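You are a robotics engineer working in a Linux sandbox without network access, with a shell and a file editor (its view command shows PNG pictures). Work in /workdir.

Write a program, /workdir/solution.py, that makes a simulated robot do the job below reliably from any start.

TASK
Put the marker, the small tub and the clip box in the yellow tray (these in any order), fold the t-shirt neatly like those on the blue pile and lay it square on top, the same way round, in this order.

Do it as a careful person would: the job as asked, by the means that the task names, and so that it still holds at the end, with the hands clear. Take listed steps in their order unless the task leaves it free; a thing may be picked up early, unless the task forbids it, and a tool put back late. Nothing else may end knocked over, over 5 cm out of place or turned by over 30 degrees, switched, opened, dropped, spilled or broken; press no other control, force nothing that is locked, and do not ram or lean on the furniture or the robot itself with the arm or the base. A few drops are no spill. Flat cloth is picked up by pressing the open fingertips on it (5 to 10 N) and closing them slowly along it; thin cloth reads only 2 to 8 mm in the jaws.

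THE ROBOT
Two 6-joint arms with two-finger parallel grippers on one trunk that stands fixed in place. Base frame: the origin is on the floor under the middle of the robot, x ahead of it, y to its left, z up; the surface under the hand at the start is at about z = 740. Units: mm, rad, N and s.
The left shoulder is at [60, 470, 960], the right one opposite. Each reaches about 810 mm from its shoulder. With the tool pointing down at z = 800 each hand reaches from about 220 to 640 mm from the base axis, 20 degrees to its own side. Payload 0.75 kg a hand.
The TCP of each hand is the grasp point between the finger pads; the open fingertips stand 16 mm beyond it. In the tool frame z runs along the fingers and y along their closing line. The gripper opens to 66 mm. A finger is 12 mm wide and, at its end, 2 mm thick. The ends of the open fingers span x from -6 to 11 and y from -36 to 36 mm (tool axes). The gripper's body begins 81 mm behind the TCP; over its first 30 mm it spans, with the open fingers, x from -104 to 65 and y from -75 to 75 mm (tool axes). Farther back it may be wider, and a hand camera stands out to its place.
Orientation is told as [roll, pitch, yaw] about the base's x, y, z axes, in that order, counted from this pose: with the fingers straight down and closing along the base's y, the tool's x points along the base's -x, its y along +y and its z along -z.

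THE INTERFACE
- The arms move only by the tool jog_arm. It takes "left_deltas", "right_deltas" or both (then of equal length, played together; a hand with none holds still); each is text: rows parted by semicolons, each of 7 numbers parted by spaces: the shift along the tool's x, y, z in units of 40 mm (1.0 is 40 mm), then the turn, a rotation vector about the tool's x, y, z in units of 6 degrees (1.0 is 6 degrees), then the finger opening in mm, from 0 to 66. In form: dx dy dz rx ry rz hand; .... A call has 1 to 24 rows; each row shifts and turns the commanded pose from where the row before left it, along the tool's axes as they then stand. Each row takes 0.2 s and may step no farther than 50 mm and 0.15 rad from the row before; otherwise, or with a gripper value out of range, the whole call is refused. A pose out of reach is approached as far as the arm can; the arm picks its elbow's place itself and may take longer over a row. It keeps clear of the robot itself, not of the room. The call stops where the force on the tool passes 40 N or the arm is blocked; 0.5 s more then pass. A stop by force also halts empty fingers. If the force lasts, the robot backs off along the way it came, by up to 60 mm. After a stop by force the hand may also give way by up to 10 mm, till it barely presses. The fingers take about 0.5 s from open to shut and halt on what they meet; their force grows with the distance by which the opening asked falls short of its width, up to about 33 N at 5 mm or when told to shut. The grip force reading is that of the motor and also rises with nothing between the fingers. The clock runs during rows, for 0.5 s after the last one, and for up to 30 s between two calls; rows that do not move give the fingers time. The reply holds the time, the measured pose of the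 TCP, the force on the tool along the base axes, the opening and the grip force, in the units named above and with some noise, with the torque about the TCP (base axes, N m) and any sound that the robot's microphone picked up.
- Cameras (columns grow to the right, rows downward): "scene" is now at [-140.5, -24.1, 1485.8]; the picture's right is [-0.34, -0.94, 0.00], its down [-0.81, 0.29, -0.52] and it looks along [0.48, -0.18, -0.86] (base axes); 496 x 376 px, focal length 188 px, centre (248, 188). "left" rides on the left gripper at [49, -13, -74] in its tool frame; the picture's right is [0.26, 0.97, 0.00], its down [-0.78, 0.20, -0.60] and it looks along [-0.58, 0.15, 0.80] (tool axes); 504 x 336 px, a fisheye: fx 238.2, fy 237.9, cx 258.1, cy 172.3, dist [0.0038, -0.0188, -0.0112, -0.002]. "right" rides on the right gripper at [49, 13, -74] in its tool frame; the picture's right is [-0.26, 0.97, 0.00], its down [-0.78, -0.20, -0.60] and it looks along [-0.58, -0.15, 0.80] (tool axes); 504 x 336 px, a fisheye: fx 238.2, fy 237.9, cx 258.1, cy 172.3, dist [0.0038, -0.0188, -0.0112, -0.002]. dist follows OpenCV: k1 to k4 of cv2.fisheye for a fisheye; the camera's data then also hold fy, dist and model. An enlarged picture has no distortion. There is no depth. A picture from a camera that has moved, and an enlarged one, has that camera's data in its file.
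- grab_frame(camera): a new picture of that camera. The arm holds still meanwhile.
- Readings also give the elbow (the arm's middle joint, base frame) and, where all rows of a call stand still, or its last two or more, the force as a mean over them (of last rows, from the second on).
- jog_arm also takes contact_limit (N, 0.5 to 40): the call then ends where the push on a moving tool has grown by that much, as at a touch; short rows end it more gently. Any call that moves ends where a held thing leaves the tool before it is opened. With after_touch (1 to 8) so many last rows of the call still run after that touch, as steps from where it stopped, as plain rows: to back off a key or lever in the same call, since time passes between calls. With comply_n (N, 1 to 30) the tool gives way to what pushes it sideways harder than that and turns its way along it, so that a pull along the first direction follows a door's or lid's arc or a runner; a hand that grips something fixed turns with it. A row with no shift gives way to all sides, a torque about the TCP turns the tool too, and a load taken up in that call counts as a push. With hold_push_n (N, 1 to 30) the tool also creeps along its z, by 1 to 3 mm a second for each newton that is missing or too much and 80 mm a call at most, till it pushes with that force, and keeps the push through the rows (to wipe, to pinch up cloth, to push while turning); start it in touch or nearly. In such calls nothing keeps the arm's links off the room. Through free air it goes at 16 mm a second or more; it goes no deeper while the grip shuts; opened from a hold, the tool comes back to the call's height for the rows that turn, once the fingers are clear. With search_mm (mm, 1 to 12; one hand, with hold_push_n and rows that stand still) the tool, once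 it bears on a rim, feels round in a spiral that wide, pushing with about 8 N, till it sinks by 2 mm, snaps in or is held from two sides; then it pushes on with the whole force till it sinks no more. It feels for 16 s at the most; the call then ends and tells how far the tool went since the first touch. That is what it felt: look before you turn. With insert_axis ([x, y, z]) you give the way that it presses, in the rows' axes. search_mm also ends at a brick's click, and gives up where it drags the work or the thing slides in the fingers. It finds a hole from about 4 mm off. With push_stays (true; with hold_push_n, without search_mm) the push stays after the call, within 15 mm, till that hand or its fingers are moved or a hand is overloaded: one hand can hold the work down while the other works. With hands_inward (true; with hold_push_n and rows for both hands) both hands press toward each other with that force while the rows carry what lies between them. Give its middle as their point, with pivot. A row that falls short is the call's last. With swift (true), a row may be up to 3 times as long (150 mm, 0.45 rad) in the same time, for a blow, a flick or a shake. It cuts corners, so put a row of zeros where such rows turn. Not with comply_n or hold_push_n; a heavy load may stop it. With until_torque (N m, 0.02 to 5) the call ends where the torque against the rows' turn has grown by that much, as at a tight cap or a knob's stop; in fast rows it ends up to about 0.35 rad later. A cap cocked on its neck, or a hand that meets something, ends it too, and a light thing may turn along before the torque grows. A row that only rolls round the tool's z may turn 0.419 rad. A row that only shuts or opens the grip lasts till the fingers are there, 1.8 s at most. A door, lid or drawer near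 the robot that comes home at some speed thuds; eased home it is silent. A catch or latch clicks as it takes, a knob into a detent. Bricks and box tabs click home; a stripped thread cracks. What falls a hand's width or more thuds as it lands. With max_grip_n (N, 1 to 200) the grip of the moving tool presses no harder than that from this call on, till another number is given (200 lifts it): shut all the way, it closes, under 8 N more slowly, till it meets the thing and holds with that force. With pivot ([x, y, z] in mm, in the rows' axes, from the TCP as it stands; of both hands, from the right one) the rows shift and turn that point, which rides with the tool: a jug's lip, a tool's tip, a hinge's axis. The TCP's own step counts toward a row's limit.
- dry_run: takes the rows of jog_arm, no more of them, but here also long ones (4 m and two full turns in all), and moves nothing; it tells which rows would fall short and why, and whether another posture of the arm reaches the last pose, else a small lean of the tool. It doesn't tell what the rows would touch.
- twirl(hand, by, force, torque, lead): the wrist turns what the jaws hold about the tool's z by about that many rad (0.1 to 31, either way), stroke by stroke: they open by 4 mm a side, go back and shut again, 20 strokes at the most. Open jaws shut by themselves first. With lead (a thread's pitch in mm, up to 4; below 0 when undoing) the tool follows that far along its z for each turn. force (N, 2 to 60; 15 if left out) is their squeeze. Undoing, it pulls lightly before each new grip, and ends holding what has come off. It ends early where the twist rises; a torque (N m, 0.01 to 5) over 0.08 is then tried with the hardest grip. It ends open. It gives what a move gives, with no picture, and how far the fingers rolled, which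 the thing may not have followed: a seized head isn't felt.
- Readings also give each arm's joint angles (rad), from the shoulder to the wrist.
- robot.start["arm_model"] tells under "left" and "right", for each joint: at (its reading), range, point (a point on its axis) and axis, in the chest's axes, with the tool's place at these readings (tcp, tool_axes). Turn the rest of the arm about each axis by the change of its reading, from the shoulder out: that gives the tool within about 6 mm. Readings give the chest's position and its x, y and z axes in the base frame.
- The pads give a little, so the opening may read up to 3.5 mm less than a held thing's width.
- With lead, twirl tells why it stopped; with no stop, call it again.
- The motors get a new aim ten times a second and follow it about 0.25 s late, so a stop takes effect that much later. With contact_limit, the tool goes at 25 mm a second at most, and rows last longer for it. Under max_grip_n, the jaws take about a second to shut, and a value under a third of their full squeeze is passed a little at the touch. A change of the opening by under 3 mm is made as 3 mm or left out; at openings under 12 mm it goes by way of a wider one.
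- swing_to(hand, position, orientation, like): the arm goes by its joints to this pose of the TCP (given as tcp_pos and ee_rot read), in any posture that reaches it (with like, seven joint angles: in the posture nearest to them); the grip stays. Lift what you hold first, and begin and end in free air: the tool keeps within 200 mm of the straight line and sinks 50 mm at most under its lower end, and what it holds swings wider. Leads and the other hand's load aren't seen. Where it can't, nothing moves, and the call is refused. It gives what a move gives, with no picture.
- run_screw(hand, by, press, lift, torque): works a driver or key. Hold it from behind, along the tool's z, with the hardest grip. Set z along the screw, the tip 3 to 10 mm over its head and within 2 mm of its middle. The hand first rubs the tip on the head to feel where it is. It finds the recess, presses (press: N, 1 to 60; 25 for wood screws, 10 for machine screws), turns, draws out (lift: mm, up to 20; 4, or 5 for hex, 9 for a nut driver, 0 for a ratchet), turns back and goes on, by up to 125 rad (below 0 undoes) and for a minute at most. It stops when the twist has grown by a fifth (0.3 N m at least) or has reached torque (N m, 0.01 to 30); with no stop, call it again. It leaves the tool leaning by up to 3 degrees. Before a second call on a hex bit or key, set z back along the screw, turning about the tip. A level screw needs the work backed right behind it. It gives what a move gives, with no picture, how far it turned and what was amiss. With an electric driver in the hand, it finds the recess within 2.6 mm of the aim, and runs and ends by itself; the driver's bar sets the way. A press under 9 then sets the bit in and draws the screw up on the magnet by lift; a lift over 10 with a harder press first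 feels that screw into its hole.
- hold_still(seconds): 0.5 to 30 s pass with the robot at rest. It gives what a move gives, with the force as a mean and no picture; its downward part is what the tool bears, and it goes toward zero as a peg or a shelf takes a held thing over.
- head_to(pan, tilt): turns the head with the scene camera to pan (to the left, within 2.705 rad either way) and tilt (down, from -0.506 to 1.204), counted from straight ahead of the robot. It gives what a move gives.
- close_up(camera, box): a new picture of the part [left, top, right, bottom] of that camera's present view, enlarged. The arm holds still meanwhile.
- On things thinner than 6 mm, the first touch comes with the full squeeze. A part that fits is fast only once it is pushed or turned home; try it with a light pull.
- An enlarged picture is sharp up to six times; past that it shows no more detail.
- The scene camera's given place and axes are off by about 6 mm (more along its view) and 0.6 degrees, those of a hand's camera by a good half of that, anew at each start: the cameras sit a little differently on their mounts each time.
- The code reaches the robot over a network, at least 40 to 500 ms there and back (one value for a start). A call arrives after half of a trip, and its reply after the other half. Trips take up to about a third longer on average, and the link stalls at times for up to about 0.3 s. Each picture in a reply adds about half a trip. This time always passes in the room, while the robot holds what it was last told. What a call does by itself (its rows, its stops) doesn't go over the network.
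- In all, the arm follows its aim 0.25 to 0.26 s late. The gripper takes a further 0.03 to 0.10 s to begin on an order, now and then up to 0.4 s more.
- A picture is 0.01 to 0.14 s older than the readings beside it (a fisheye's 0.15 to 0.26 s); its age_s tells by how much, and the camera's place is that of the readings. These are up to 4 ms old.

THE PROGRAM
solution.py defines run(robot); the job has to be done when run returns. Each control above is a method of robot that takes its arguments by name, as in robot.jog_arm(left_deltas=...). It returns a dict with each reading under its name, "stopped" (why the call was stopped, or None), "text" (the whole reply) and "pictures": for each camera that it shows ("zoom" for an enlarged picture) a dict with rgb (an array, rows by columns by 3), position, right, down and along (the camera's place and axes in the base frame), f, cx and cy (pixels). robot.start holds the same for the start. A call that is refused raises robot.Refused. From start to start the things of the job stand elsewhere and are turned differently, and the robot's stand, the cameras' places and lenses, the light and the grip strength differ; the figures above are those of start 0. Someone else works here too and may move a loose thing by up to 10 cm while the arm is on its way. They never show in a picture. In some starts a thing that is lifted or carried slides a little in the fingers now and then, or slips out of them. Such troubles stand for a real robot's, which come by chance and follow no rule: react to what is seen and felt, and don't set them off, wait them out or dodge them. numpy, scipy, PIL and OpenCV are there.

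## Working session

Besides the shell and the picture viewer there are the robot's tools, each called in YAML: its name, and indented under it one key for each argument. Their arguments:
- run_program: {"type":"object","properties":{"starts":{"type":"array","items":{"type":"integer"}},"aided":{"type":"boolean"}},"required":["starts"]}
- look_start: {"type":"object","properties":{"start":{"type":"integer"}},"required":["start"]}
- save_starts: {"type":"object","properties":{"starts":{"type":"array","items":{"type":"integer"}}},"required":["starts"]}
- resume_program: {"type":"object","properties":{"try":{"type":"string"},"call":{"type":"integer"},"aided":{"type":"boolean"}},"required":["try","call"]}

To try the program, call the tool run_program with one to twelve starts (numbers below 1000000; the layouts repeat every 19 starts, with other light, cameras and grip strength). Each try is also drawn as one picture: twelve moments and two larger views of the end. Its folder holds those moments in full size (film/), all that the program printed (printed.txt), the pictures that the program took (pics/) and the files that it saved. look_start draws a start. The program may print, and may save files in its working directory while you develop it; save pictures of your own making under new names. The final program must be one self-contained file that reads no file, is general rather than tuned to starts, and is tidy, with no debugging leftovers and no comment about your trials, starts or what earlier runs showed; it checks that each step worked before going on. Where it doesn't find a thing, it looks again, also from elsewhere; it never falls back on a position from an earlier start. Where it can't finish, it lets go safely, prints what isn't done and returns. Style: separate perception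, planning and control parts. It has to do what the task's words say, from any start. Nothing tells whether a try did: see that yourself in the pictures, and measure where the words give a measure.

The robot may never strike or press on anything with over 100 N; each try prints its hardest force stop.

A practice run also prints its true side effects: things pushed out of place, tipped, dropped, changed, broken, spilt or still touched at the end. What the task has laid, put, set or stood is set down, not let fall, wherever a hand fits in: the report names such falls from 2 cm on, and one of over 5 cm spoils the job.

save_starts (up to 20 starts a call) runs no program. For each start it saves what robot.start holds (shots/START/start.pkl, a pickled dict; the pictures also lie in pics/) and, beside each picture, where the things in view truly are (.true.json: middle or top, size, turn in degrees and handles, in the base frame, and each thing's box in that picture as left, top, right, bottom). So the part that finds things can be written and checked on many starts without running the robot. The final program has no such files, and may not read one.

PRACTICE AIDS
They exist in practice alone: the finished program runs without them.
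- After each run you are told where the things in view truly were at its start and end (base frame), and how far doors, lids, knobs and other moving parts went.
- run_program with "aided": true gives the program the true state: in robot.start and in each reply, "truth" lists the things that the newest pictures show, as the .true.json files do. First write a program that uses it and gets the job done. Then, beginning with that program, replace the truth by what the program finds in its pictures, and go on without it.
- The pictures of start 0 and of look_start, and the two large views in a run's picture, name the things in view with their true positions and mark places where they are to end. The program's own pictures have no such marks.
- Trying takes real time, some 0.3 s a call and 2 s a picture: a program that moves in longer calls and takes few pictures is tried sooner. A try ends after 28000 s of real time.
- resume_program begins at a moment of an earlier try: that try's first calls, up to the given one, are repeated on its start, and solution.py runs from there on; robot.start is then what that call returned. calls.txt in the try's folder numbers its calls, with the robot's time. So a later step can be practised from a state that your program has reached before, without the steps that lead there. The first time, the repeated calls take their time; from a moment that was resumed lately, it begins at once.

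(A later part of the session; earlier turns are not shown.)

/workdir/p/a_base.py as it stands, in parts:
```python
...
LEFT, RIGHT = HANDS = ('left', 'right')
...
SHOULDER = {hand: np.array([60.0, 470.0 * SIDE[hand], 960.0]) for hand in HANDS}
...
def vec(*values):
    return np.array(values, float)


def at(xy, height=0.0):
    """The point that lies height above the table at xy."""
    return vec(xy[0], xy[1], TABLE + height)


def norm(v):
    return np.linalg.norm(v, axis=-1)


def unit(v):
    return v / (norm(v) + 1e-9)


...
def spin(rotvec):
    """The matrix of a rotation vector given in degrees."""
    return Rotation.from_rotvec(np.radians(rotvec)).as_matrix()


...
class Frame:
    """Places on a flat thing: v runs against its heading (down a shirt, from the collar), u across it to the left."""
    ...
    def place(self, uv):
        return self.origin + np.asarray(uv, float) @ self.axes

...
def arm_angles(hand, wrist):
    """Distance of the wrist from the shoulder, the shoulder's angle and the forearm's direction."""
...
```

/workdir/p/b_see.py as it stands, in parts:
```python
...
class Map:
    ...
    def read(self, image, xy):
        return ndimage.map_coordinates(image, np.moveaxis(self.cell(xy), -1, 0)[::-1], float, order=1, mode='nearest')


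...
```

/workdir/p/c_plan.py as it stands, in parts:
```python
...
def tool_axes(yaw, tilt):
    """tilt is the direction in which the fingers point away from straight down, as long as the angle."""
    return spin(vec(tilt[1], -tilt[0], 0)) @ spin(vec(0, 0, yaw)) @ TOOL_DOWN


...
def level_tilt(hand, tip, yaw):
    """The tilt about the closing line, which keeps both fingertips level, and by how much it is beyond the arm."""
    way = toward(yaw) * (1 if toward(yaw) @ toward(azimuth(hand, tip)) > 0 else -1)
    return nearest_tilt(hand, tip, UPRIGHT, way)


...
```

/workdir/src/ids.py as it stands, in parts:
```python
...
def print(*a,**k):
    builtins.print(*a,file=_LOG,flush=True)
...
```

```bash
cd /workdir; mkdir -p old/p021; cp p/*.py old/p021/; cat > tmp/dp.py <<'E'
import sys; sys.path.insert(0,'.')
from meas import *
exec(open('p/c_plan.py').read())
def joints(hand,tip,axes):
    f=axes[...,2]; wrist=tip-216*f; D,sh,fa=arm_angles(hand,wrist)
    a5=np.cross(fa,f); a5/=norm(a5)[...,None]+1e-9
    off=(wrist-SHOULDER[hand])[...,:2]; off=off/norm(off)[...,None]
    across=np.stack([-off[...,1],off[...,0],0*off[...,0]],-1)
    ang=lambda a,b:np.degrees(np.arccos(np.clip((a*b).sum(-1),-1,1)))
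    return D,sh,ang(a5,across),ang(fa,f),ang(a5,axes[...,1]),wrist,wrist-300*fa
ROLL,PITCH=[a.ravel() for a in np.meshgrid(np.arange(-100,101,5.),np.arange(-60,61,5.))]
STEP=(ROLL[:,None]-ROLL)**2+(PITCH[:,None]-PITCH)**2
def plan(holds,stations,wr=0.1,up=0.3,bias=0,stretch=1.02):
    mid=np.mean([xy for xy,_ in holds.values()],0); S=np.array([(*mid,0,55)]+[(*o,a,h) for o,a,h in stations],float)
    P=[S[0]]
    for a,b in zip(S,S[1:]):
        n=int(np.ceil((norm((b-a)[[0,1,3]])+abs(b[2]-a[2])*2.5)/60)); P+=[a+(b-a)*k/n for k in range(1,n+1)]
    out={}
    for hand,(xy,yaw) in holds.items():
        R0=tool_axes(yaw,level_tilt(hand,at(xy),yaw)[0]); d=vec(*unit(xy-mid),0); n=np.cross(d,(0,0,1))
        C=spin(np.outer(ROLL,d))@spin(np.outer(PITCH,n))@R0
        tot=STEP[np.argmin(abs(ROLL)+abs(PITCH))]*1.; back=[]; info=[]
        for x,y,a,h in P:
            Z=spin(vec(0,0,a)); tip=at((x,y),h)+Z@vec(*(xy-mid)*stretch,0); A=Z@C
            D,sh,j4,j5,j6,w,e=joints(hand,tip,A); tilt=np.degrees(np.arccos(-A[:,2,2]))
            pen=np.maximum(D-594,0)+200*np.maximum(sh-1.15,0)+np.maximum(j4-95,0)+np.maximum(25-j5,0)+np.maximum(j5-118,0)+np.maximum(j6-160,0)+np.maximum(tilt-45-.5*max(h-20,0),0)
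            p=PITCH-bias
            c=300*pen+wr*ROLL**2+np.where(p>0,up,1)*p**2
            M=tot[:,None]+STEP*2; back.append(M.argmin(0)); tot=M.min(0)+c; info.append((tip,A,D,sh,j4,j5,j6,w,e,pen))
        k=tot.argmin(); rows=[]
        for b,i in zip(back[::-1],info[::-1]):
            rows.append((i[0],ROLL[k],PITCH[k],*[v[k] for v in i[1:]])); k=b[k]
        out[hand]=rows[::-1]
    def seg(a,b): return np.linspace(a,b,12)
    for p,l,r in zip(P,out[LEFT],out[RIGHT]):
        def body(q):
            tip,A,w,e=q[0],q[3],q[9],q[10]
            pts=[(x,45) for x in seg(w,e)]+[(x,45) for x in seg(w,tip-100*A[:,2])]+[(tip-112*A[:,2]+A[:,0]*x+A[:,1]*y,22) for x in(-85,-20,45) for y in(-55,0,55)]
            return np.array([x for x,_ in pts]),np.array([r for _,r in pts])
        (a,ra),(b,rb)=body(l),body(r); gap=(norm(a[:,None]-b)-ra[:,None]-rb).min()
        print(p.round().astype(int),'gap %3d'%gap,*['| %s roll %4d pitch %3d D%3d sh%.2f j4 %3d j5 %3d j6 %3d pen %d'%(q[0].round().astype(int),q[1],q[2],*q[4:9],q[11]) for q in(l,r)])
if __name__=='__main__':
    pile=Frame((428,-147),-14)
    holds={LEFT:(vec(585,95),-178),RIGHT:(vec(312,88),10)}
    print({h:level_tilt(h,at(xy),y) for h,(xy,y) in holds.items()})
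    T=165
    st=[((450,130),10,250),((430,100),50,430),((380,40),100,445),((400,20),140,445)]+[(pile.place((u,22)),T,39+h) for u,h in [(110,400),(-60,330),(-170,300),(-150,240),(-125,180),(-70,130),(15,85),(90,52),(121,32)]]
    plan(holds,st)
    print()
    holds={LEFT:(vec(652,88),-11.6),RIGHT:(vec(277,74),3.4)}
    print({h:level_tilt(h,at(xy),y) for h,(xy,y) in holds.items()})
    y=225;T=88
    plan(holds,[((480,81),0,200),((440,100),33,440),((330,y),83,450),((240,y),T,440)]+[((x,y),T,h) for x,h in ((215, 400), (215, 270), (300, 140), (530, 80), (590, 28))],stretch=1)
E
time python3 tmp/dp.py
```

```text
{'left': (array([28.98233398,  1.0120854 ]), np.float64(0.0)), 'right': (array([21.66577057,  3.82025991]), np.float64(0.0))}
[448  92   0  55] gap  50 | [588  95 795] roll   -5 pitch   0 D557 sh0.93 j4  22 j5  46 j6 123 pen 0 | [309  88 795] roll   -5 pitch   0 D554 sh0.90 j4  21 j5  56 j6  73 pen 0
[449 101   2 104] gap  46 | [588 111 844] roll   -5 pitch   0 D553 sh0.83 j4  21 j5  50 j6 124 pen 0 | [310  91 844] roll   -5 pitch   0 D560 sh0.84 j4  19 j5  61 j6  67 pen 0
[449 111   5 152] gap  41 | [588 126 892] roll   -5 pitch   0 D555 sh0.75 j4  20 j5  56 j6 124 pen 0 | [311  95 892] roll   -5 pitch   0 D570 sh0.80 j4  17 j5  67 j6  62 pen 0
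[450 120   8 201] gap  35 | [587 142 941] roll   -5 pitch   0 D560 sh0.68 j4  20 j5  62 j6 125 pen 0 | [312  99 941] roll   -5 pitch   0 D584 sh0.80 j4  15 j5  75 j6  56 pen 0
[450 130  10 250] gap  37 | [586 158 990] roll   -5 pitch   0 D570 sh0.64 j4  19 j5  70 j6 126 pen 0 | [314 102 990] roll   -5 pitch  -5 D592 sh0.78 j4  19 j5  79 j6  53 pen 0
[446 124  18 286] gap  45 | [ 577  170 1026] roll   -5 pitch   0 D581 sh0.64 j4  21 j5  79 j6 120 pen 0 | [ 315   78 1026] roll    0 pitch  -5 D590 sh0.70 j4  18 j5  83 j6  42 pen 0
[442 118  26 322] gap  67 | [ 566  182 1062] roll  -10 pitch   0 D579 sh0.56 j4  22 j5  82 j6 112 pen 0 | [ 318   54 1062] roll    0 pitch  -5 D581 sh0.56 j4  15 j5  81 j6  32 pen 0
[438 112  34 358] gap  83 | [ 551  193 1098] roll  -15 pitch   0 D579 sh0.49 j4  23 j5  84 j6 104 pen 0 | [ 325   31 1098] roll    0 pitch  -5 D579 sh0.47 j4  10 j5  82 j6  21 pen 0
[434 106  42 394] gap  92 | [ 535  202 1134] roll  -20 pitch   0 D580 sh0.43 j4  26 j5  87 j6  95 pen 0 | [ 333   10 1134] roll    0 pitch  -5 D585 sh0.44 j4   5 j5  87 j6   9 pen 0
[430 100  50 430] gap 103 | [ 517  209 1170] roll  -25 pitch   0 D583 sh0.39 j4  30 j5  91 j6  87 pen 0 | [ 343   -9 1170] roll    5 pitch -10 D582 sh0.35 j4   5 j5  85 j6   2 pen 0
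[418  85  62 434] gap  93 | [ 479  210 1174] roll  -25 pitch   0 D584 sh0.39 j4  36 j5 101 j6  74 pen 0 | [ 356  -40 1174] roll   10 pitch  -5 D585 sh0.35 j4   2 j5  91 j6  19 pen 0
[405  70  75 438] gap  82 | [ 438  205 1178] roll  -25 pitch  -5 D585 sh0.38 j4  35 j5 109 j6  62 pen 0 | [ 372  -65 1178] roll   15 pitch   0 D590 sh0.38 j4   1 j5  97 j6  35 pen 0
[392  55  88 441] gap  84 | [ 395  194 1181] roll  -25 pitch -10 D588 sh0.37 j4  34 j5 116 j6  48 pen 0 | [ 390  -84 1181] roll   20 pitch   0 D582 sh0.30 j4   2 j5  91 j6  52 pen 0
[380  40 100 445] gap 103 | [ 352  176 1185] roll  -20 pitch -25 D580 sh0.26 j4  21 j5 114 j6  32 pen 0 | [ 408  -96 1185] roll   25 pitch   0 D576 sh0.27 j4   7 j5  88 j6  69 pen 0
[387  33 113 445] gap 119 | [ 328  160 1185] roll   -5 pitch -35 D583 sh0.25 j4   3 j5 115 j6  15 pen 0 | [ 445  -93 1185] roll   30 pitch   0 D590 sh0.39 j4  15 j5  89 j6  86 pen 0
[393  27 127 445] gap 105 | [ 307  136 1185] roll   10 pitch -35 D587 sh0.29 j4  11 j5 117 j6   3 pen 0 | [ 479  -83 1185] roll   40 pitch   5 D592 sh0.45 j4  18 j5  83 j6 102 pen 0
[400  20 140 445] gap  93 | [ 291  107 1185] roll   30 pitch -25 D590 sh0.38 j4  35 j5 118 j6  21 pen 0 | [ 509  -67 1185] roll   50 pitch  10 D593 sh0.50 j4  25 j5  75 j6 118 pen 0
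[411   2 148 443] gap  90 | [ 291   72 1183] roll   40 pitch -20 D587 sh0.41 j4  44 j5 111 j6  27 pen 0 | [ 531  -68 1183] roll   55 pitch  15 D593 sh0.53 j4  30 j5  72 j6 128 pen 0
[422 -17 157 441] gap  70 | [ 293   35 1181] roll   45 pitch -15 D590 sh0.48 j4  49 j5 105 j6  34 pen 0 | [ 551  -68 1181] roll   60 pitch  25 D585 sh0.50 j4  32 j5  62 j6 136 pen 0
[433 -35 165 439] gap  62 | [ 298   -2 1179] roll   50 pitch -10 D593 sh0.55 j4  53 j5  99 j6  39 pen 0 | [ 569  -68 1179] roll   65 pitch  30 D585 sh0.54 j4  40 j5  59 j6 146 pen 0
[423 -76 165 422] gap  67 | [ 288  -44 1162] roll   55 pitch -10 D589 sh0.58 j4  55 j5  91 j6  35 pen 0 | [ 558 -109 1162] roll   55 pitch  25 D592 sh0.57 j4  37 j5  75 j6 145 pen 0
[ 413 -117  165  404] gap  78 | [ 277  -85 1144] roll   60 pitch -10 D589 sh0.64 j4  58 j5  84 j6  32 pen 0 | [ 548 -150 1144] roll   50 pitch  20 D589 sh0.54 j4  39 j5  83 j6 150 pen 0
[ 402 -159  165  386] gap  71 | [ 267 -126 1126] roll   65 pitch -10 D593 sh0.73 j4  62 j5  78 j6  29 pen 0 | [ 538 -191 1126] roll   40 pitch  20 D586 sh0.51 j4  31 j5  90 j6 150 pen 0
[ 392 -200  165  369] gap  75 | [ 257 -167 1109] roll   70 pitch -15 D586 sh0.74 j4  65 j5  65 j6  23 pen 0 | [ 528 -232 1109] roll   30 pitch  20 D583 sh0.48 j4  23 j5  96 j6 151 pen 0
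[ 379 -253  165  354] gap  96 | [ 243 -221 1094] roll   80 pitch -20 D586 sh0.83 j4  76 j5  52 j6  12 pen 0 | [ 514 -286 1094] roll   20 pitch  15 D587 sh0.51 j4  18 j5 108 j6 155 pen 0
[ 366 -307  165  339] gap 122 | [ 230 -274 1079] roll   85 pitch -30 D592 sh0.93 j4  80 j5  35 j6   9 pen 0 | [ 501 -339 1079] roll   10 pitch  10 D588 sh0.54 j4  12 j5 117 j6 159 pen 0
[ 368 -297  165  309] gap 123 | [ 233 -264 1049] roll   85 pitch -25 D589 sh0.96 j4  86 j5  41 j6   1 pen 0 | [ 503 -330 1049] roll   10 pitch   5 D587 sh0.61 j4  14 j5 117 j6 159 pen 0
[ 370 -287  165  279] gap 111 | [ 235 -255 1019] roll   75 pitch -25 D588 sh0.94 j4  71 j5  43 j6  13 pen 0 | [ 506 -320 1019] roll   10 pitch   5 D577 sh0.59 j4  14 j5 111 j6 159 pen 0
[ 373 -275  165  249] gap  96 | [ 238 -243  989] roll   70 pitch -20 D593 sh1.00 j4  66 j5  51 j6  17 pen 0 | [ 509 -308  989] roll   10 pitch   5 D569 sh0.60 j4  13 j5 105 j6 160 pen 0
[ 376 -263  165  219] gap  91 | [ 241 -230  959] roll   65 pitch -20 D587 sh0.98 j4  63 j5  51 j6  17 pen 0 | [ 512 -296  959] roll   10 pitch   5 D563 sh0.63 j4  13 j5 100 j6 159 pen 0
[ 383 -236  165  194] gap  80 | [ 248 -204  934] roll   60 pitch -15 D586 sh0.99 j4  60 j5  59 j6  17 pen 0 | [ 518 -269  934] roll   10 pitch   5 D567 sh0.70 j4  14 j5  98 j6 157 pen 0
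[ 390 -210  165  169] gap  72 | [ 254 -177  909] roll   55 pitch -10 D587 sh1.02 j4  57 j5  66 j6  19 pen 0 | [ 525 -242  909] roll   10 pitch   5 D574 sh0.78 j4  14 j5  97 j6 155 pen 0
[ 400 -168  165  146] gap  68 | [ 265 -136  886] roll   45 pitch  -5 D590 sh1.04 j4  50 j5  77 j6  24 pen 0 | [ 535 -201  886] roll   15 pitch   5 D582 sh0.87 j4  19 j5  93 j6 154 pen 0
[ 410 -127  165  124] gap  68 | [275 -95 864] roll   40 pitch   0 D585 sh1.03 j4  48 j5  83 j6  22 pen 0 | [ 546 -160  864] roll   20 pitch   5 D592 sh0.99 j4  23 j5  91 j6 153 pen 0
[419 -91 165 108] gap  56 | [284 -58 848] roll   35 pitch   0 D569 sh0.96 j4  44 j5  82 j6  19 pen 0 | [ 555 -123  848] roll   25 pitch  10 D586 sh0.98 j4  24 j5  79 j6 154 pen 0
[428 -54 165  91] gap  44 | [293 -22 831] roll   30 pitch   0 D555 sh0.90 j4  40 j5  81 j6  18 pen 0 | [564 -87 831] roll   30 pitch  15 D583 sh0.99 j4  26 j5  68 j6 154 pen 0
[436 -24 165  71] gap  43 | [301   8 811] roll   30 pitch   0 D536 sh0.87 j4  40 j5  78 j6  12 pen 0 | [571 -57 811] roll   35 pitch  15 D590 sh1.10 j4  30 j5  65 j6 155 pen 0

{'left': (array([39.91769142, -8.19392529]), np.float64(0.05028928991746007)), 'right': (array([6.23899892, 0.37066483]), np.float64(0.0))}
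[464  81   0  55] gap  55 | [652  88 795] roll   -5 pitch   5 D556 sh1.00 j4  40 j5  25 j6  58 pen 0 | [277  74 795] roll   -5 pitch   0 D560 sh0.90 j4   4 j5  65 j6  68 pen 0
[470  81   0 103] gap  48 | [657  88 843] roll   -5 pitch   5 D561 sh0.94 j4  33 j5  30 j6  50 pen 0 | [282  74 843] roll   -5 pitch   0 D568 sh0.85 j4   3 j5  72 j6  66 pen 0
[475  81   0 152] gap  41 | [662  88 892] roll   -5 pitch   5 D570 sh0.89 j4  27 j5  36 j6  43 pen 0 | [287  74 892] roll   -5 pitch   0 D580 sh0.84 j4   3 j5  80 j6  65 pen 0
[480  81   0 200] gap  41 | [668  88 940] roll   -5 pitch   5 D582 sh0.88 j4  22 j5  44 j6  37 pen 0 | [292  74 940] roll  -10 pitch   0 D579 sh0.75 j4   1 j5  80 j6  64 pen 0
[473  84   6 240] gap  51 | [659 109 980] roll   -5 pitch   5 D580 sh0.79 j4  26 j5  49 j6  42 pen 0 | [287  59 980] roll  -10 pitch   0 D579 sh0.67 j4   0 j5  84 j6  58 pen 0
[467  87  11 280] gap  59 | [ 649  130 1020] roll   -5 pitch   5 D581 sh0.73 j4  28 j5  56 j6  46 pen 0 | [ 284   45 1020] roll  -10 pitch   0 D583 sh0.62 j4   1 j5  90 j6  52 pen 0
[460  90  16 320] gap  67 | [ 638  150 1060] roll   -5 pitch   5 D585 sh0.68 j4  30 j5  63 j6  48 pen 0 | [ 282   31 1060] roll  -10 pitch   0 D592 sh0.61 j4   2 j5  97 j6  46 pen 0
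[453  94  22 360] gap  84 | [ 625  170 1100] roll   -5 pitch   5 D592 sh0.66 j4  32 j5  72 j6  50 pen 0 | [ 282   17 1100] roll  -10 pitch  -5 D592 sh0.53 j4   0 j5  98 j6  41 pen 0
[447  97  28 400] gap 110 | [ 610  190 1140] roll  -10 pitch   5 D589 sh0.57 j4  34 j5  74 j6  56 pen 0 | [ 284    4 1140] roll  -15 pitch -10 D584 sh0.40 j4   2 j5  93 j6  35 pen 0
[440 100  33 440] gap 127 | [ 593  208 1180] roll  -15 pitch   5 D590 sh0.50 j4  35 j5  77 j6  61 pen 0 | [ 287   -8 1180] roll  -15 pitch -15 D590 sh0.37 j4   2 j5  95 j6  30 pen 0
[418 125  43 442] gap 141 | [ 550  258 1182] roll  -15 pitch   0 D565 sh0.29 j4  36 j5  80 j6  70 pen 0 | [ 286   -8 1182] roll  -15 pitch -15 D594 sh0.40 j4   7 j5  98 j6  19 pen 0
[396 150  53 444] gap 148 | [ 503  304 1184] roll  -15 pitch   0 D535 sh0.12 j4  40 j5  83 j6  81 pen 0 | [ 289   -4 1184] roll   -5 pitch -20 D593 sh0.39 j4   0 j5  96 j6   8 pen 0
[374 175  63 446] gap 158 | [ 453  345 1186] roll  -15 pitch   0 D509 sh-0.02 j4  44 j5  89 j6  90 pen 0 | [ 295    5 1186] roll    5 pitch -25 D585 sh0.34 j4   4 j5  87 j6   3 pen 0
[352 200  73 448] gap 160 | [ 400  381 1188] roll  -15 pitch   0 D487 sh-0.14 j4  46 j5  97 j6  98 pen 0 | [ 304   19 1188] roll   15 pitch -25 D589 sh0.39 j4   8 j5  86 j6  15 pen 0
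[330 225  83 450] gap 158 | [ 346  412 1190] roll  -15 pitch   0 D468 sh-0.25 j4  48 j5 106 j6 106 pen 0 | [ 314   38 1190] roll   25 pitch -25 D590 sh0.41 j4  10 j5  81 j6  28 pen 0
[285 225  86 445] gap 162 | [ 293  412 1185] roll  -15 pitch  -5 D449 sh-0.38 j4  44 j5 111 j6 113 pen 0 | [ 277   38 1185] roll   25 pitch -20 D592 sh0.42 j4  14 j5  87 j6  26 pen 0
[240 225  88 440] gap 169 | [ 240  413 1180] roll  -15 pitch -10 D434 sh-0.50 j4  40 j5 118 j6 123 pen 0 | [ 240   37 1180] roll   30 pitch -15 D588 sh0.40 j4  22 j5  89 j6  23 pen 0
[215 225  88 400] gap 159 | [ 215  413 1140] roll  -10 pitch -10 D402 sh-0.55 j4  34 j5 117 j6 128 pen 0 | [ 215   37 1140] roll   25 pitch -10 D582 sh0.42 j4  20 j5  91 j6  18 pen 0
[215 225  88 357] gap 131 | [ 215  413 1097] roll   -5 pitch  -5 D372 sh-0.50 j4  31 j5 114 j6 129 pen 0 | [ 215   37 1097] roll   20 pitch  -5 D579 sh0.46 j4  17 j5  92 j6  16 pen 0
[215 225  88 313] gap 105 | [ 215  413 1053] roll   -5 pitch   0 D336 sh-0.44 j4  31 j5 109 j6 135 pen 0 | [ 215   37 1053] roll   15 pitch   0 D578 sh0.53 j4  13 j5  94 j6  16 pen 0
[215 225  88 270] gap 105 | [ 215  413 1010] roll   -5 pitch   0 D305 sh-0.41 j4  30 j5 102 j6 140 pen 0 | [ 215   37 1010] roll   15 pitch   0 D557 sh0.49 j4  13 j5  84 j6  13 pen 0
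[243 225  88 227] gap 105 | [243 413 967] roll   -5 pitch   0 D289 sh-0.29 j4  32 j5  90 j6 141 pen 0 | [244  37 967] roll   15 pitch   0 D544 sh0.52 j4  12 j5  77 j6  15 pen 0
[272 225  88 183] gap 105 | [271 413 923] roll   -5 pitch   0 D282 sh-0.15 j4  35 j5  79 j6 143 pen 0 | [272  37 923] roll   15 pitch   0 D536 sh0.57 j4  12 j5  70 j6  16 pen 0
[300 225  88 140] gap 105 | [300 413 880] roll   -5 pitch   0 D284 sh0.03 j4  39 j5  70 j6 146 pen 0 | [300  37 880] roll   15 pitch   0 D533 sh0.64 j4  12 j5  64 j6  18 pen 0
[358 225  88 125] gap 105 | [357 413 865] roll   -5 pitch   0 D323 sh0.18 j4  43 j5  66 j6 142 pen 0 | [358  37 865] roll   15 pitch   0 D552 sh0.75 j4  11 j5  65 j6  25 pen 0
[415 225  88 110] gap 105 | [415 413 850] roll   -5 pitch   0 D367 sh0.33 j4  46 j5  65 j6 138 pen 0 | [415  37 850] roll   20 pitch   0 D567 sh0.86 j4  15 j5  63 j6  27 pen 0
[472 225  88  95] gap 106 | [472 413 835] roll   -5 pitch   0 D414 sh0.48 j4  47 j5  64 j6 133 pen 0 | [473  37 835] roll   25 pitch   0 D585 sh1.00 j4  18 j5  63 j6  30 pen 0
[530 225  88  80] gap 112 | [530 413 820] roll   -5 pitch   0 D465 sh0.64 j4  46 j5  66 j6 128 pen 0 | [530  37 820] roll   30 pitch  -5 D592 sh1.09 j4  18 j5  55 j6  35 pen 0
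[560 225  88  54] gap 121 | [560 413 794] roll   -5 pitch   0 D492 sh0.77 j4  47 j5  66 j6 126 pen 0 | [560  37 794] roll   35 pitch -10 D587 sh1.12 j4  20 j5  42 j6  36 pen 0
[590 225  88  28] gap 144 | [590 413 768] roll   -5 pitch   0 D520 sh0.90 j4  46 j5  66 j6 123 pen 0 | [590  37 768] roll   40 pitch -20 D580 sh1.16 j4  14 j5  23 j6  45 pen 3
real	0m1.594s
user	0m1.426s
sys	0m0.170s
```

```bash
cd /workdir; ls; ls p tmp; wc -l p/*.py; cat mk.sh
```

```text
big.py
cal0.py
cal1.py
cal2.py
cal3.py
cal4.py
cal5.py
cal6.py
fake.py
meas.py
mk.sh
mkres.py
mock.py
ms.py
multi.py
old
p
pics
pics.py
pz.py
runs
sag.py
shots
solution.py
src
start0
tcl.py
tmp
viz.py
p:
a_base.py
b1_things.py
b2_cloth.py
b_see.py
c1_things.py
c2_shirt.py
c_plan.py
d_ctl.py
e_steps.py
x_dbg.py
x_var.py

tmp:
a.png
b.png
b020.png
c.png
cal0.pkl
cal3.pkl
cal5.pkl
cal8.pkl
chroma.py
cross.py
dp.py
ds.py
fin.py
fin020.png
heap.py
lay.py
lays.py
m0.png
m12.png
m14.py
m18.png
m19.py
m19b.py
m6.png
mock
pile.py
t2.py
t3.py
t_cov.py
t_hold.py
t_loc.py
t_pile.py
t_pr.py
  138 p/a_base.py
   59 p/b1_things.py
   84 p/b2_cloth.py
  203 p/b_see.py
   73 p/c1_things.py
  104 p/c2_shirt.py
   53 p/c_plan.py
  234 p/d_ctl.py
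  387 p/e_steps.py
   86 p/x_dbg.py
   42 p/x_var.py
 1463 total
#!/bin/bash
cd /workdir/p; cat "$@" > ../solution.py; python3 -c "import ast;ast.parse(open('../solution.py').read())"
```

```bash
cd /workdir; cat p/a_base.py p/c_plan.py
```

```text
"""Puts three small things in a tray, folds a t-shirt and lays it on the pile.

Units are mm and degrees, in the base frame.  A hand's place is that of its fingertips.
"""
from contextlib import suppress
from dataclasses import dataclass, replace

import cv2
import numpy as np
from scipy import ndimage
from scipy.optimize import least_squares
from scipy.spatial.transform import Rotation

LEFT, RIGHT = HANDS = ('left', 'right')
SIDE = {LEFT: 1, RIGHT: -1}
TABLE = 740.0
TABLE_FRONT, TABLE_BACK, TABLE_LEFT, TABLE_RIGHT = 240.0, 930.0, 545.0, -1000.0

UPPER_ARM, FOREARM, WRIST_TO_TCP, TCP_TO_TIP = 305.9, 300.0, 200.0, 16.0
UPPER_ARM_BEND = 0.1974
SHOULDER = {hand: np.array([60.0, 470.0 * SIDE[hand], 960.0]) for hand in HANDS}
TOOL_DOWN = np.diag([-1.0, 1.0, -1.0])
OPEN = 66.0


class Failure(Exception):
    """A step did not work."""


class Mishap(Failure):
    """The shirt did not behave; beginning anew with it may help."""


# ---------------------------------------------------------------- geometry

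def vec(*values):
    return np.array(values, float)


def at(xy, height=0.0):
    """The point that lies height above the table at xy."""
    return vec(xy[0], xy[1], TABLE + height)


def norm(v):
    return np.linalg.norm(v, axis=-1)


def unit(v):
    return v / (norm(v) + 1e-9)


def limited(v, most):
    return v * min(1.0, most / (norm(v) + 1e-9))


def heading(v):
    return np.degrees(np.arctan2(v[1], v[0]))


def toward(angle):
    return vec(np.cos(np.radians(angle)), np.sin(np.radians(angle)))


def wrap(angle, period=360.0):
    return (angle + period / 2) % period - period / 2


def spin(rotvec):
    """The matrix of a rotation vector given in degrees."""
    return Rotation.from_rotvec(np.radians(rotvec)).as_matrix()


def spin_of(matrix):
    return np.degrees(Rotation.from_matrix(matrix).as_rotvec())


def main_axis(points):
    """The middle of the points, the heading along which they spread most, and their length that way."""
    middle = points.mean(0)
    way = np.linalg.eigh(np.cov(points.T))[1][:, 1]
    return middle, heading(way), np.ptp(points @ way)


class Frame:
    """Places on a flat thing: v runs against its heading (down a shirt, from the collar), u across it to the left."""

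    def __init__(self, origin, angle):
        self.origin, self.angle = np.asarray(origin, float), angle
        self.axes = np.array([toward(angle + 90), -toward(angle)])

    def place(self, uv):
        return self.origin + np.asarray(uv, float) @ self.axes

    def local(self, xy):
        return (np.asarray(xy, float)[..., :2] - self.origin) @ self.axes.T

    def moved(self, uv, turn=0.0):
        return Frame(self.place(uv), self.angle + turn)

    def near(self, other, distance, turn, period=360.0):
        return norm(self.origin - other.origin) < distance and abs(wrap(self.angle - other.angle, period)) < turn


def azimuth(hand, point):
    return heading(np.asarray(point)[:2] - SHOULDER[hand][:2])


def arm_angles(hand, wrist):
    """Distance of the wrist from the shoulder, the shoulder's angle and the forearm's direction."""
    offset = wrist - SHOULDER[hand]
    radius, distance = norm(offset[..., :2]), norm(offset)
    span = np.clip(distance, 20.0, UPPER_ARM + FOREARM - 0.1)
    slope = np.arctan2(radius, offset[..., 2])
    at_shoulder = np.arccos((UPPER_ARM ** 2 + span ** 2 - FOREARM ** 2) / (2 * UPPER_ARM * span))
    at_wrist = np.arccos((FOREARM ** 2 + span ** 2 - UPPER_ARM ** 2) / (2 * FOREARM * span))
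    level = np.sin(slope + at_wrist) / np.maximum(radius, 1.0)
    forearm = np.stack([offset[..., 0] * level, offset[..., 1] * level, np.cos(slope + at_wrist)], -1)
    return distance, slope - at_shoulder - UPPER_ARM_BEND, forearm


def joint_axes(hand, tcp, axes):
    """Direction and a point of each of the six joint axes, from the shoulder out."""
    wrist = tcp - WRIST_TO_TCP * axes[:, 2]
    forearm = arm_angles(hand, wrist)[2]
    across = vec(*toward(azimuth(hand, wrist) + 90), 0)
    return [(vec(0, 0, 1), SHOULDER[hand]), (across, SHOULDER[hand]), (across, wrist - FOREARM * forearm),
            (forearm, wrist), (unit(np.cross(forearm, axes[:, 2])), wrist), (axes[:, 2], wrist)]


def arm_error(joints, error):
    """The motion (matrix, shift) from the read to the true tool, for six joint offsets and a shift."""
    matrix, shift = np.eye(3), error[6:9].copy()
    for turn, (_, point) in zip(spin([axis * offset for (axis, _), offset in zip(joints, error)]), joints):
        shift += matrix @ (point - turn @ point)
        matrix = matrix @ turn
    return matrix, shift



# ---------------------------------------------------------------- planning: tool poses

WRIST_REACH = 592.0
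UPRIGHT = np.zeros(2)
LEANS = np.arange(-60.0, 130.0, 0.25)


def tool_axes(yaw, tilt):
    """tilt is the direction in which the fingers point away from straight down, as long as the angle."""
    return spin(vec(tilt[1], -tilt[0], 0)) @ spin(vec(0, 0, yaw)) @ TOOL_DOWN


def strain(hand, tip, tilts):
    """For each tilt, by how much the pose is beyond the arm, how straight the wrist is and how stretched the arm."""
    angles = np.radians(norm(tilts)) + 1e-9
    fingers = np.c_[np.radians(tilts) * (np.sin(angles) / angles)[:, None], -np.cos(angles)]
    distance, shoulder, forearm = arm_angles(hand, tip - (WRIST_TO_TCP + TCP_TO_TIP) * fingers)
    outward = toward(azimuth(hand, tip))
    bend = np.subtract(*(np.arctan2(v[:, :2] @ outward, -v[:, 2]) for v in (forearm, fingers)))
    steepest = 45 + 0.5 * max(tip[2] - TABLE - 20, 0)
    beyond = (np.maximum(distance - WRIST_REACH, 0) + 200 * np.maximum(shoulder - 1.17, 0)
              + 100 * np.maximum(bend - 2.0, 0) + 10 * np.maximum(norm(tilts) - steepest, 0))
    return beyond, 20 * np.maximum(0.6 - bend, 0), 20 * np.maximum(shoulder - 1.07, 0)


def nearest_tilt(hand, tip, wanted, way):
    """The tilt that the arm allows, changed from the wanted one along way, and by how much even that is beyond it."""
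    tilts = wanted + np.outer(LEANS, way)
    beyond, straight, stretched = strain(hand, tip, tilts)
    best = np.argmin(beyond + straight + stretched * max(1 - norm(wanted) / 15, 0) + 0.1 * abs(LEANS))
    return tilts[best], beyond[best]


def tool_pose(hand, tip, yaw, tilt=UPRIGHT):
    """Tool axes for the fingertips at tip, leaning outward as far as the reach needs it."""
    return tool_axes(yaw, nearest_tilt(hand, tip, tilt, toward(azimuth(hand, tip)))[0])


def level_tilt(hand, tip, yaw):
    """The tilt about the closing line, which keeps both fingertips level, and by how much it is beyond the arm."""
    way = toward(yaw) * (1 if toward(yaw) @ toward(azimuth(hand, tip)) > 0 else -1)
    return nearest_tilt(hand, tip, UPRIGHT, way)


def level_yaw(hand, xy, yaw):
    """The yaw nearest to the wanted one at which the hand reaches the table there with level fingertips."""
    tip = at(xy + 8 * toward(azimuth(hand, xy)))
    for turn in sorted(range(-60, 61, 5), key=abs):
        if level_tilt(hand, tip, yaw + turn)[1] < 0.5:
            return yaw + turn
    raise Failure('a place on the cloth is out of reach')
```

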